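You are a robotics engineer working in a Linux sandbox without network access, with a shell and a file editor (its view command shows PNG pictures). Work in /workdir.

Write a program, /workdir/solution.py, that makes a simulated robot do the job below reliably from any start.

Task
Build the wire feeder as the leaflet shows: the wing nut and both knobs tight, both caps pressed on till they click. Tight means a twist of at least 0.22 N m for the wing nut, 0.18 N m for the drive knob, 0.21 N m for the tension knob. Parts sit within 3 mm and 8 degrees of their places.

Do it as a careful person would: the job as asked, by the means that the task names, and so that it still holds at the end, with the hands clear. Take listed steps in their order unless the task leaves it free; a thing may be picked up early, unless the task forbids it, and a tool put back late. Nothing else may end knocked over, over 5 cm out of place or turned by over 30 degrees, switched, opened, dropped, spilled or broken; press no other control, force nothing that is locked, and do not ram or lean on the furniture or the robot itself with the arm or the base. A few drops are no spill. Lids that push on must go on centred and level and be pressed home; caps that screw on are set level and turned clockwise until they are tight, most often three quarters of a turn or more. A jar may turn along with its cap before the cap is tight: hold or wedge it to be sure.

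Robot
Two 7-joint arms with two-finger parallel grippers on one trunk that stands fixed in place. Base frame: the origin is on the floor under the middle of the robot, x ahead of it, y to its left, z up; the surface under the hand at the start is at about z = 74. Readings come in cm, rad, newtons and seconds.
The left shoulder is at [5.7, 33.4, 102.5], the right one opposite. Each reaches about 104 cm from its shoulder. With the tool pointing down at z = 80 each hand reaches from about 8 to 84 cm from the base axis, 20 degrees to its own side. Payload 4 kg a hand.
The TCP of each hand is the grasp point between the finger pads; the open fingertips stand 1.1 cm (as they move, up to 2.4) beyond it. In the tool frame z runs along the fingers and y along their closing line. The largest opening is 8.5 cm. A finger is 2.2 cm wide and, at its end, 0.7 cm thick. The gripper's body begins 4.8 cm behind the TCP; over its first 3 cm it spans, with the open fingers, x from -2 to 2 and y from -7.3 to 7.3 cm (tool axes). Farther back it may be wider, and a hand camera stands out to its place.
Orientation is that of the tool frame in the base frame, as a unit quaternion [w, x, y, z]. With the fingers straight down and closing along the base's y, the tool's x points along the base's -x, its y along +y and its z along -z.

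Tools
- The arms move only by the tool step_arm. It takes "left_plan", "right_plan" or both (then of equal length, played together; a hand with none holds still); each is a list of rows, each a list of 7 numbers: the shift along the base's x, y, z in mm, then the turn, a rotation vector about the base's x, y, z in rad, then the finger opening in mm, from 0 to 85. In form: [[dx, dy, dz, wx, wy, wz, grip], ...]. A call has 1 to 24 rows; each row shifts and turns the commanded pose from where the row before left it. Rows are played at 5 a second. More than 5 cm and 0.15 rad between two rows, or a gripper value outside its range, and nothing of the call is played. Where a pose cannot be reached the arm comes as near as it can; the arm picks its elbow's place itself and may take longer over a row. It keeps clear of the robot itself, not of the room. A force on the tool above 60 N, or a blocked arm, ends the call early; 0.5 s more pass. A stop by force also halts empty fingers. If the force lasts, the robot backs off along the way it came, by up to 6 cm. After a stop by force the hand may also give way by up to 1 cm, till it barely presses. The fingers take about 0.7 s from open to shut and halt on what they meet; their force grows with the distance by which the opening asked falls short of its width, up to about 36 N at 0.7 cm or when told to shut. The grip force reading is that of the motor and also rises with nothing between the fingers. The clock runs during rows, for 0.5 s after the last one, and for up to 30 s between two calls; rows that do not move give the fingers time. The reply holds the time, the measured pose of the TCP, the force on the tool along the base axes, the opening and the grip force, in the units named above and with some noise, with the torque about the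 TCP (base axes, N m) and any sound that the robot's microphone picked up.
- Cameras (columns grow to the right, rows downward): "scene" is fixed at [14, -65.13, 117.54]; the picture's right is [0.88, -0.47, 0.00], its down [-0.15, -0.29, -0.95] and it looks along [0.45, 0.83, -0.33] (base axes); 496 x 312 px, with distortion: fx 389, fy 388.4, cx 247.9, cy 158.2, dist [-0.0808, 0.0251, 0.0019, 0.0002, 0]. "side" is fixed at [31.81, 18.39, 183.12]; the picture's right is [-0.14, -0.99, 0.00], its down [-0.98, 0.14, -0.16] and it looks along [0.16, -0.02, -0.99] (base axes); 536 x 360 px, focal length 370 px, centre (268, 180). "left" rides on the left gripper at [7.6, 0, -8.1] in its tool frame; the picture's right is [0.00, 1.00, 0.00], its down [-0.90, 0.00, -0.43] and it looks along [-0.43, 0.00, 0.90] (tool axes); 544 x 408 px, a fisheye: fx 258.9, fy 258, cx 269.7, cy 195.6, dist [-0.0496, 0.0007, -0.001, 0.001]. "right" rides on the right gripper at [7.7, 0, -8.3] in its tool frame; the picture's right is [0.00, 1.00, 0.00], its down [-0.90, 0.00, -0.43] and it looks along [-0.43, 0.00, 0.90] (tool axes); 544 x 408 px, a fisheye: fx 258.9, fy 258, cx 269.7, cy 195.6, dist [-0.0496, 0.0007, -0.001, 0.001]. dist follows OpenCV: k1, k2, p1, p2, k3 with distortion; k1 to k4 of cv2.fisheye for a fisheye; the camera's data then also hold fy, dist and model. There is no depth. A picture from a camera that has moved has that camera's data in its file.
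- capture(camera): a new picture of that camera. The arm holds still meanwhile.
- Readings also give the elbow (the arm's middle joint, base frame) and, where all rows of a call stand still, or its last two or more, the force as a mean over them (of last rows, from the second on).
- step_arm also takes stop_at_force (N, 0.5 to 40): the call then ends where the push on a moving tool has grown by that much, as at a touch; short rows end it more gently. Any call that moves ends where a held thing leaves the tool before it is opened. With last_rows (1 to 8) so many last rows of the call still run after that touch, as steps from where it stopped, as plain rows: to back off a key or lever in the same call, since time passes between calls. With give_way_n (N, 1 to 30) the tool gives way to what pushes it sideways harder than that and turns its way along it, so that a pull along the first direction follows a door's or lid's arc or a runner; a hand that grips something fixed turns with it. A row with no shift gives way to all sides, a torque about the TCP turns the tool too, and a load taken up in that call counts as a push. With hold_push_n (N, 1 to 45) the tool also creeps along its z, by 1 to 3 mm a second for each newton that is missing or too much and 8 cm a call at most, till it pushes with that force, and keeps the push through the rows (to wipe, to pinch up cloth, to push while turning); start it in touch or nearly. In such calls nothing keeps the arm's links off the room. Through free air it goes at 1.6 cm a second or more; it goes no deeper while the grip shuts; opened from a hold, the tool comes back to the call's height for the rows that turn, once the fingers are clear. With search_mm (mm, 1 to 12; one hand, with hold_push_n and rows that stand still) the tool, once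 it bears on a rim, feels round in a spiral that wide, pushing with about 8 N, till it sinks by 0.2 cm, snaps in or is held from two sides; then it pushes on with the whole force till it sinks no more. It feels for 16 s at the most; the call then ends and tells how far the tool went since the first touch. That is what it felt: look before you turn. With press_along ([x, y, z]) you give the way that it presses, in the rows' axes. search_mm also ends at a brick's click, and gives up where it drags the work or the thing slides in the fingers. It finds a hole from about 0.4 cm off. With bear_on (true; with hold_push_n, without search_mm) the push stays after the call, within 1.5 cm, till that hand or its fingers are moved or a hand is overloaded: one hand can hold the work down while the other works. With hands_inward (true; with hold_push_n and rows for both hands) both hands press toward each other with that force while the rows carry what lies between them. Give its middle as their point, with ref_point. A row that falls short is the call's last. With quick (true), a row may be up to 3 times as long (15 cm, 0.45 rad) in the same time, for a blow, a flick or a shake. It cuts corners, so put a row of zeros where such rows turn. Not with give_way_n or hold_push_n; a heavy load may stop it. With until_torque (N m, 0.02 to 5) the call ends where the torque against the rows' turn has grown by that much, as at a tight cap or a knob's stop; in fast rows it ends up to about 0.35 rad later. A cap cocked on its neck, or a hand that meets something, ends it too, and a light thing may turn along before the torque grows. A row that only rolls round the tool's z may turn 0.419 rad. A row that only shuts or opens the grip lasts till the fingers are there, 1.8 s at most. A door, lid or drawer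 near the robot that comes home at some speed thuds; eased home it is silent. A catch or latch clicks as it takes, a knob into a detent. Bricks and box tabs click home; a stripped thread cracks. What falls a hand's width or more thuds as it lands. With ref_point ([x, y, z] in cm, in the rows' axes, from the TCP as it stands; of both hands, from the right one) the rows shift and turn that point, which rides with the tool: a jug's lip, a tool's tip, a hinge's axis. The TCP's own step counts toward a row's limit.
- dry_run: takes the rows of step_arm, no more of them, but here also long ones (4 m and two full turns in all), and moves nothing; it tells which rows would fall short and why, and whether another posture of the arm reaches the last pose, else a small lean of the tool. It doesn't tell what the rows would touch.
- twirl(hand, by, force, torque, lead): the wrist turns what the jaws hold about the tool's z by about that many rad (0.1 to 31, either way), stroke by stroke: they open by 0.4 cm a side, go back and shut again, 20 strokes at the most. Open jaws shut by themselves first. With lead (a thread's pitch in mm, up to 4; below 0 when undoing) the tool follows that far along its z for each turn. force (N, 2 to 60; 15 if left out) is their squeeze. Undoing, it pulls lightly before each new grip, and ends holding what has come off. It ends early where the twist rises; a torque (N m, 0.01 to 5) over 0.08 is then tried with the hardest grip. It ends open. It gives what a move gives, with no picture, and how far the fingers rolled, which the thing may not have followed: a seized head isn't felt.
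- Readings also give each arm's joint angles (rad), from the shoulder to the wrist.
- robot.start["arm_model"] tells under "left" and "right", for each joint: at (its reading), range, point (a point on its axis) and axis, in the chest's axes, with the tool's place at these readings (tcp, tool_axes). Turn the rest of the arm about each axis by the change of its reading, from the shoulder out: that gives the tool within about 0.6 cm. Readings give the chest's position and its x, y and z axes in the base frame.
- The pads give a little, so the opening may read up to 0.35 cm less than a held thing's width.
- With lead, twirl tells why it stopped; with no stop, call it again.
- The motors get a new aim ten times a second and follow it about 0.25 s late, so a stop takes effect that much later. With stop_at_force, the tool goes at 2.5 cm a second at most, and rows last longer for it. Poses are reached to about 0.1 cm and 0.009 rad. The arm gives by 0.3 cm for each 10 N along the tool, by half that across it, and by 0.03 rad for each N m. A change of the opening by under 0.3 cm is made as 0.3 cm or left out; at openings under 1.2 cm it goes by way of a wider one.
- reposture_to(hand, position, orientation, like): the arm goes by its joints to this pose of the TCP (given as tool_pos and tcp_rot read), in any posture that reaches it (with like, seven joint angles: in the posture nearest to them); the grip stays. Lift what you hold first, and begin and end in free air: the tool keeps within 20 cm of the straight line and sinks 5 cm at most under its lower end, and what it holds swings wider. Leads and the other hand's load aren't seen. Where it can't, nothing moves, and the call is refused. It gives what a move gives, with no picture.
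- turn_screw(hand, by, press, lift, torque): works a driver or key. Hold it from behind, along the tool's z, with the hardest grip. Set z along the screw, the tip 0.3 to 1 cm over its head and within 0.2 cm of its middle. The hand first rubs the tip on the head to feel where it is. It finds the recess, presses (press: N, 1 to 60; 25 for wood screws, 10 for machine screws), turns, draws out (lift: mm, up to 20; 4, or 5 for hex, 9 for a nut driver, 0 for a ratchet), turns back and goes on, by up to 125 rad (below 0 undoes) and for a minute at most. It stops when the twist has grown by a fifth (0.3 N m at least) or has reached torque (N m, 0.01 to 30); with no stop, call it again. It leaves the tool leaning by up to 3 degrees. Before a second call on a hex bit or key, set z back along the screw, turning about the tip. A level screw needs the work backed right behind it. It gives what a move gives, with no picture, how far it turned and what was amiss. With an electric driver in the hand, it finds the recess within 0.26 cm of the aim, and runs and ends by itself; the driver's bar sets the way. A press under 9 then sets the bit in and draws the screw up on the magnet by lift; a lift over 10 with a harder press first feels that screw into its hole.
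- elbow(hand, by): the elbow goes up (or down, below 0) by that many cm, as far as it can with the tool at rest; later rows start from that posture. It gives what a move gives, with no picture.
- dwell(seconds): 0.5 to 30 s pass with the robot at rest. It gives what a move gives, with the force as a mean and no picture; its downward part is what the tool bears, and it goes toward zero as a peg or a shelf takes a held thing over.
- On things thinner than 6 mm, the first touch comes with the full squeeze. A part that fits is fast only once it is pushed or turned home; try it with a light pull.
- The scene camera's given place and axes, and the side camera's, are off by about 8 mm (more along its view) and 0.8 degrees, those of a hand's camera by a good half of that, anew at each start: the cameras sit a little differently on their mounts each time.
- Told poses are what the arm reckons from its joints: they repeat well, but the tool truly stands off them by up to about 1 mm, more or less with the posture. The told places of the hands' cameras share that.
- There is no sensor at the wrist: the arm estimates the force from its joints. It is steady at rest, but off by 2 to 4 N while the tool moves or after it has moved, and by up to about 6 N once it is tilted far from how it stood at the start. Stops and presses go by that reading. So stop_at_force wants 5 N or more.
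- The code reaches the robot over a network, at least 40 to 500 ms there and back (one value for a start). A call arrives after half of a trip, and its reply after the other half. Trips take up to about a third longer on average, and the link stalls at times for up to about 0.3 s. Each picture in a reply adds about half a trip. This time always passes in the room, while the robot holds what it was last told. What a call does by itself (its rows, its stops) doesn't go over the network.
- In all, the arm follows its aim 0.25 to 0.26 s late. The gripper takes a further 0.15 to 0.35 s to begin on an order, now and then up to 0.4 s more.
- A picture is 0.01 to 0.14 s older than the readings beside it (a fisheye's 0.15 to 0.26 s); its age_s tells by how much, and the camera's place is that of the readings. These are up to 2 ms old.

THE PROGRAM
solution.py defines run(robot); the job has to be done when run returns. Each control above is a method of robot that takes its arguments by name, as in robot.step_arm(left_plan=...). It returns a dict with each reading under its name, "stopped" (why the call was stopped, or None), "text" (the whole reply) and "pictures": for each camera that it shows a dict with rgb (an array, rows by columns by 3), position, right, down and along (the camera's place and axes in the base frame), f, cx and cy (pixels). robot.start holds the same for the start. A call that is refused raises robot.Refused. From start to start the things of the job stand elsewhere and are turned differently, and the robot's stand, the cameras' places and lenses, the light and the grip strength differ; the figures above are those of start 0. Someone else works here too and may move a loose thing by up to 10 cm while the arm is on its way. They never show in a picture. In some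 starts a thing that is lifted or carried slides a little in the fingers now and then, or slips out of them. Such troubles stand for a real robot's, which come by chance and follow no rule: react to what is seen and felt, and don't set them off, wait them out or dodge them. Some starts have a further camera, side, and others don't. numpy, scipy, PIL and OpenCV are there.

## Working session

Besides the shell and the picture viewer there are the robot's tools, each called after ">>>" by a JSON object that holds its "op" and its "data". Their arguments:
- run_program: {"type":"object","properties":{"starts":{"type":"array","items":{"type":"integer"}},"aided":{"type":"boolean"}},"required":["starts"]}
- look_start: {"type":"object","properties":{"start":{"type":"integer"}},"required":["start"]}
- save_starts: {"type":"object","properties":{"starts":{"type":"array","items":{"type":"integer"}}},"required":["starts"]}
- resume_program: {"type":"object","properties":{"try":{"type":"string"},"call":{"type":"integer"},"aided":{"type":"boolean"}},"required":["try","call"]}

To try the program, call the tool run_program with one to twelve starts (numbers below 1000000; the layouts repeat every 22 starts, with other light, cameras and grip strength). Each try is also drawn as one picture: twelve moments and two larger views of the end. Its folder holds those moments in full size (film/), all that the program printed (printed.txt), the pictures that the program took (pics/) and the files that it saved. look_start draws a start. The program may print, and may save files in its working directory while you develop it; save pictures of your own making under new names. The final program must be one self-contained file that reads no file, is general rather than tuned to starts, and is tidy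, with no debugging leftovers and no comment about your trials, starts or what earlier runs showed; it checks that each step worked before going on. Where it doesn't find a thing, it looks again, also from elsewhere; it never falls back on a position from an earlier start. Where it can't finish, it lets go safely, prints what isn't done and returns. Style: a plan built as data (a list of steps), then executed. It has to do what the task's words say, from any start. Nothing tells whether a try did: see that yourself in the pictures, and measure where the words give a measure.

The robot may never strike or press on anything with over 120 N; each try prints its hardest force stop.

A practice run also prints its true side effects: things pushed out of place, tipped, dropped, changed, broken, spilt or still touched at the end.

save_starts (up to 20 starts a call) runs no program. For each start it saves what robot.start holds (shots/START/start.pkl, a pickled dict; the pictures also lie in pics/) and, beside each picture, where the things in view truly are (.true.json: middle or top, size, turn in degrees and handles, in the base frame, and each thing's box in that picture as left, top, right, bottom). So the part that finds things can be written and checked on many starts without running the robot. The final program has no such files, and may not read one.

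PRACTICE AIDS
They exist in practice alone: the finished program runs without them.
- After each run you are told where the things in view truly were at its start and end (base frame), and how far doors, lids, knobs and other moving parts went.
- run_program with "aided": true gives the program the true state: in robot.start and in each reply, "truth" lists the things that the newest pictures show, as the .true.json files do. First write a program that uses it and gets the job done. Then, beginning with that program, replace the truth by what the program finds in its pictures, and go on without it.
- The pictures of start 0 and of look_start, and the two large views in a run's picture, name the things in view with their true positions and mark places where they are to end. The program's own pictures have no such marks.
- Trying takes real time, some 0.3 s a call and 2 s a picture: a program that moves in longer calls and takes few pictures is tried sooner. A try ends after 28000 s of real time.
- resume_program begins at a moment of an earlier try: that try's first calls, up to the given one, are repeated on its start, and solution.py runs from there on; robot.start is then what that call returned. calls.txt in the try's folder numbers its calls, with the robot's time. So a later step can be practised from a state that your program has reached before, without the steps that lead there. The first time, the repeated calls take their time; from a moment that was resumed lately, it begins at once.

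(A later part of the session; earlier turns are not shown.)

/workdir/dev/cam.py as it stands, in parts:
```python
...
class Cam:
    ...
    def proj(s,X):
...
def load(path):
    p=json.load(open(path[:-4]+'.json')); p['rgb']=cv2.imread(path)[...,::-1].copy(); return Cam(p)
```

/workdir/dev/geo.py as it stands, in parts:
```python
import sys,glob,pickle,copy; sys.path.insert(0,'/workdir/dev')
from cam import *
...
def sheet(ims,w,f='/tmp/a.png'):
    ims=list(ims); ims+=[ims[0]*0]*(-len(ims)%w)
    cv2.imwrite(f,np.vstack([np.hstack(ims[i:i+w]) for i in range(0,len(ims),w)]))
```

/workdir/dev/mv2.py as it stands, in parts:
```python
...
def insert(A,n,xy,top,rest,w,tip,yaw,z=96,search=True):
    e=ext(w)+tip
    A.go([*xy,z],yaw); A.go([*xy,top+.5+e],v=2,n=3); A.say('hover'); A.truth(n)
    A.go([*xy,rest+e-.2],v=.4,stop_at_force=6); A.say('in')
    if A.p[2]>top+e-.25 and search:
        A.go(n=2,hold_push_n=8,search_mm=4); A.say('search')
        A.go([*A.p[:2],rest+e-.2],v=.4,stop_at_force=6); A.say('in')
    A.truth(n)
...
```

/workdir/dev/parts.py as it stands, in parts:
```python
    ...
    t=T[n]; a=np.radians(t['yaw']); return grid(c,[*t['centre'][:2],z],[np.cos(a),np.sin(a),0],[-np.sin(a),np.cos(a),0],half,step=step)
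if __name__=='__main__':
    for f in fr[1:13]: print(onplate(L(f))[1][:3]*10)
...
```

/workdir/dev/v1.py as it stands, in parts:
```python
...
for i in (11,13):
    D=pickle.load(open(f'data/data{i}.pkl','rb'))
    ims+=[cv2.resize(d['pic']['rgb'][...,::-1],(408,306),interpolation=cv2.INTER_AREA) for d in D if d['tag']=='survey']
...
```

View /workdir/pics/sheet.png

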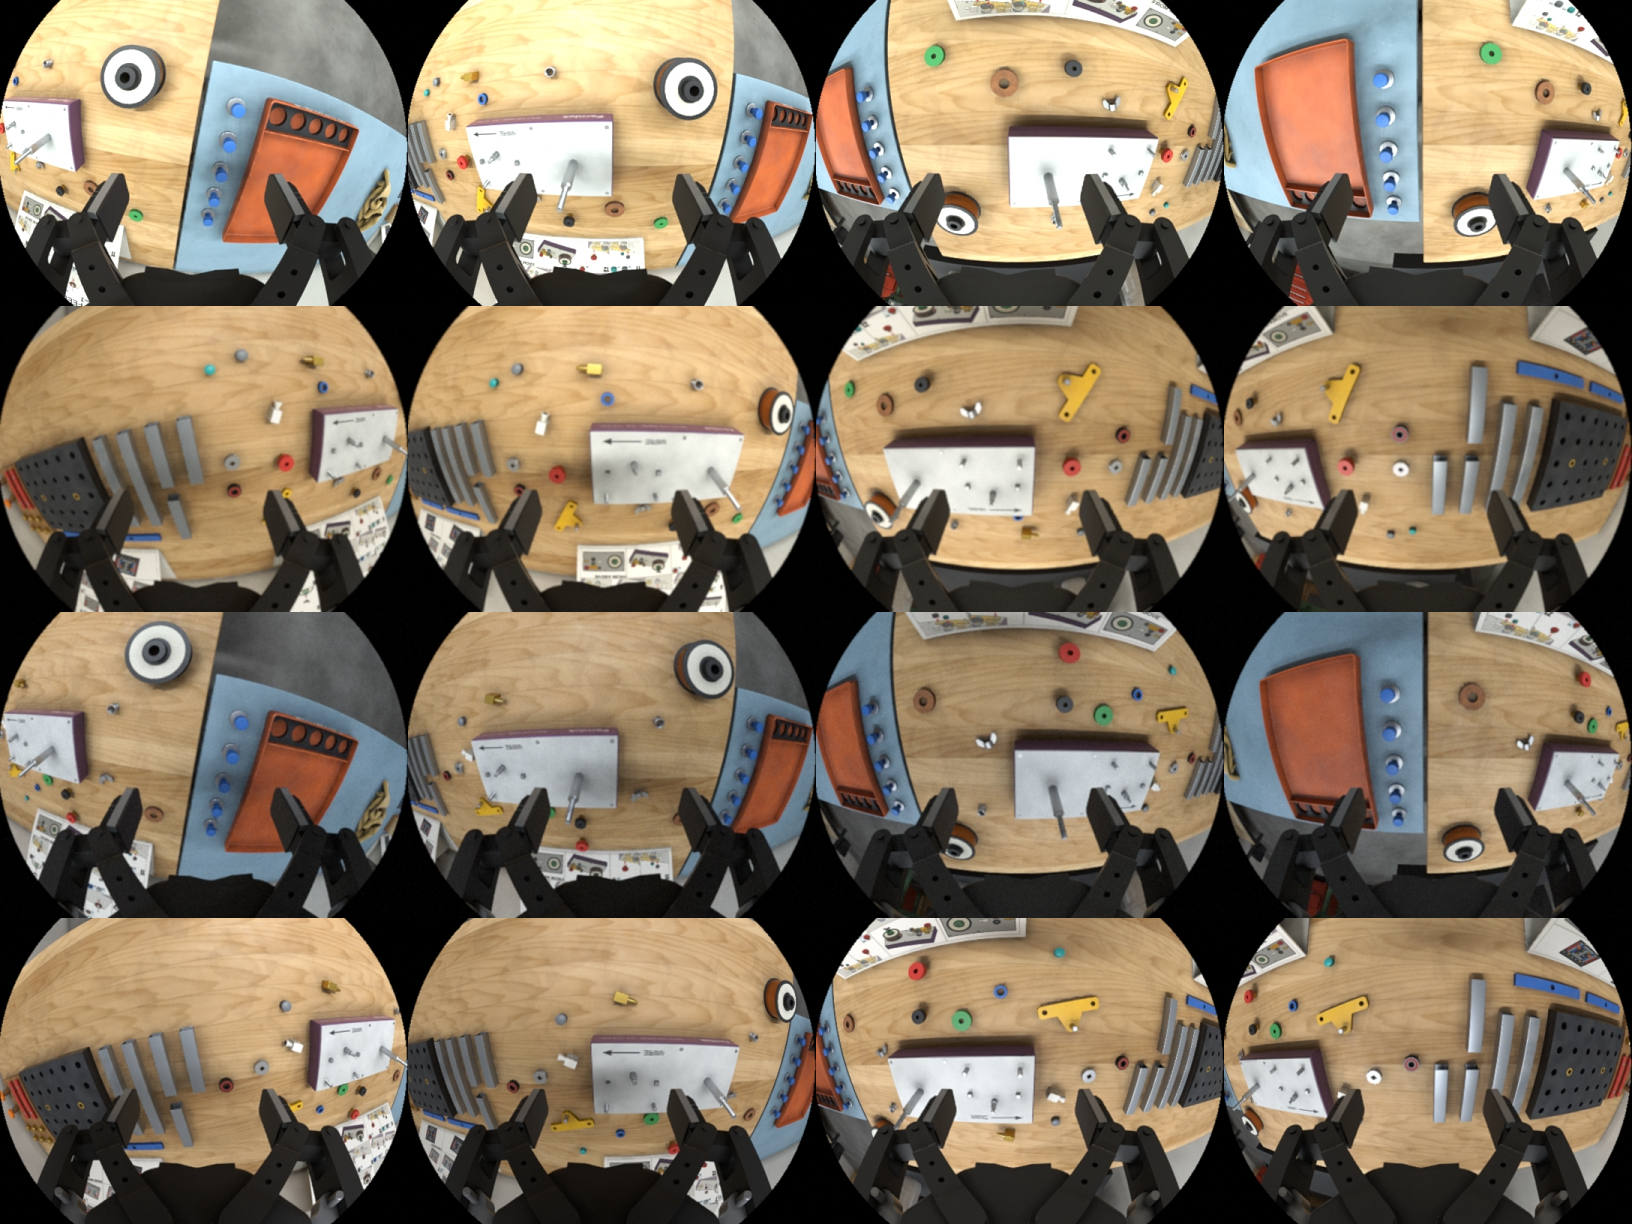

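View /workdir/pics/sheet2.png

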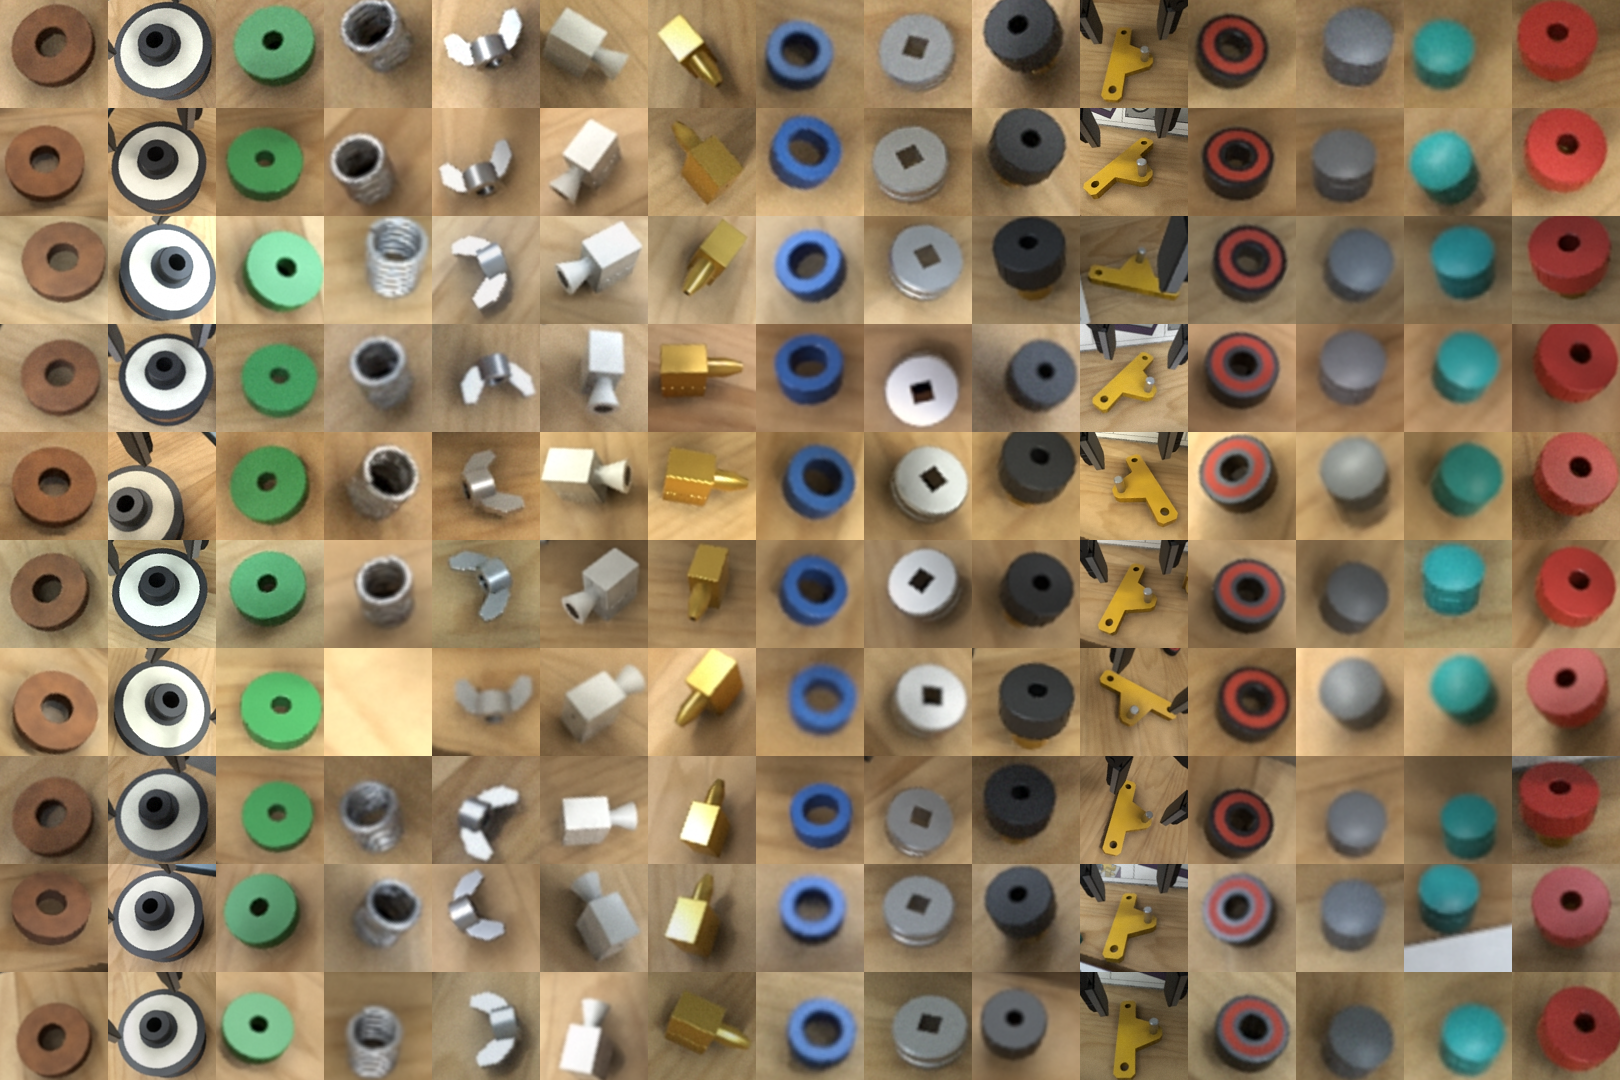

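```bash
cd /workdir; cat > dev/v2.py <<'EOF'
import sys; sys.path.insert(0,'/workdir/dev')
from geo import *
def tone(rgb):
    L=np.log(cv2.GaussianBlur(rgb.astype(np.float32),(0,0),.8)+6)
    return np.dstack([L[...,0]-L[...,1],L[...,2]-L[...,1],L[...,1]])
def resid(rgb):
    t=tone(rgb); yy,xx=np.mgrid[:408,:544]; ok=(np.hypot(xx-270,yy-196)<255)
    wood=ok&(t[...,0]>0)&(t[...,0]<.4)&(t[...,1]<-.12)&(t[...,1]>-.65)&(t[...,2]>3.8)
    bg=np.median(t[wood],0); g=bg.copy()
    for tol,s in((1.6,25),(1.0,12)):
        r=t-bg; m=(wood&(np.hypot(r[...,0]/.06,r[...,1]/.10)<tol)).astype(np.float32)
        m=cv2.erode(m,np.ones((5,5)))
        w=cv2.GaussianBlur(m,(0,0),s)[...,None]
        bg=(cv2.GaussianBlur(t*m[...,None],(0,0),s)+.01*bg)/(w+.01)
    return t-bg,g
if __name__=='__main__':
  ims=[]; S={}
  for i in (1,2,3,6,7,9,11,13,17,18):
    D=pickle.load(open(f'data/data{i}.pkl','rb'))
    G=[]
    for k,d in enumerate(D):
        if d['tag']=='cal':continue
        r,g=resid(d['pic']['rgb']); G.append(g)
        if (i,k) in((11,1),(11,2),(11,6),(13,5),(3,1),(3,20),(9,30),(7,40)):
            ims.append(cv2.resize(np.clip(128+r[...,[1,2,0]]*[400,100,700],0,255).astype(np.uint8)[:300],(408,225)))
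            ims.append(cv2.resize(np.clip(np.hypot(r[...,0]/.06,r[...,1]/.10)*85,0,255).astype(np.uint8)[:300,:,None].repeat(3,2),(408,225)))
        for t in d['truth']:
            if t['name']==d['tag']:
                c=Cam(d['pic']); u=c.proj(t['centre']); rad=.42*min(t['size'][:2])*259/np.linalg.norm(c.p-t['centre'])
                yy,xx=np.mgrid[:408,:544]; m=np.hypot(xx-u[0],yy-u[1])<rad
                S.setdefault(t['name'],[]).append(np.median(r[m],0))
    print(i,np.min(G,0),np.max(G,0))
  sheet(ims,4,'pics/sheet.png')
  for n,v in S.items(): print(n.ljust(18),np.percentile(v,[5,50,95],axis=0).T.round(2).tolist())
EOF
python3 dev/v2.py
```

```text
1 [ 0.167 -0.378  4.783] [ 0.198 -0.269  5.31 ]
2 [ 0.178 -0.372  4.894] [ 0.22  -0.317  5.195]
3 [ 0.09  -0.29   4.776] [ 0.157 -0.225  5.448]
6 [ 0.14  -0.326  4.805] [ 0.235 -0.219  5.215]
7 [ 0.186 -0.413  4.878] [ 0.235 -0.368  5.223]
9 [ 0.11  -0.356  4.813] [ 0.201 -0.27   5.258]
11 [ 0.13  -0.381  4.858] [ 0.208 -0.302  5.394]
13 [ 0.162 -0.331  4.782] [ 0.199 -0.273  5.166]
17 [ 0.138 -0.304  4.821] [ 0.192 -0.236  5.202]
18 [ 0.129 -0.327  4.643] [ 0.181 -0.269  5.242]
drive knob         [[-0.21, -0.2, -0.11], [0.21, 0.3, 0.36], [-0.8, -0.72, -0.18]]
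brake disc         [[0.12, 0.16, 0.17], [-0.03, -0.02, 0.04], [-0.36, -0.31, -0.2]]
wing nut           [[-0.19, -0.15, -0.02], [0.04, 0.25, 0.33], [-0.14, -0.05, 0.15]]
small wire spool   [[-0.19, -0.19, -0.14], [0.23, 0.25, 0.29], [0.07, 0.27, 0.37]]
spool washer       [[-0.89, -0.75, -0.59], [-0.17, -0.12, 0.01], [0.03, 0.12, 0.22]]
drive roll         [[-0.21, -0.19, -0.17], [0.3, 0.31, 0.34], [-0.05, 0.17, 0.49]]
pivot cap          [[-0.25, -0.24, -0.2], [0.3, 0.37, 0.38], [-0.21, -0.1, -0.02]]
brake spring       [[-0.17, -0.13, -0.07], [0.15, 0.23, 0.31], [-0.54, -0.23, 0.01]]
pressure roller    [[-0.0, 0.08, 0.33], [0.17, 0.23, 0.27], [-0.85, -0.66, -0.38]]
roller cap         [[-1.01, -0.92, -0.69], [0.28, 0.31, 0.35], [-0.11, 0.1, 0.2]]
inlet guide        [[-0.19, -0.16, -0.09], [0.12, 0.24, 0.3], [-0.08, 0.37, 0.59]]
outlet guide       [[-0.17, 0.02, 0.1], [-0.47, -0.41, -0.02], [-0.33, -0.13, 0.53]]
tension knob       [[0.41, 0.75, 0.78], [0.19, 0.22, 0.26], [-0.69, -0.63, -0.24]]
shaft spacer       [[-0.49, -0.37, -0.27], [0.51, 0.65, 0.77], [-0.69, -0.45, -0.28]]
pressure arm       [[0.02, 0.03, 0.04], [-0.77, -0.72, -0.48], [0.09, 0.22, 0.25]]
```

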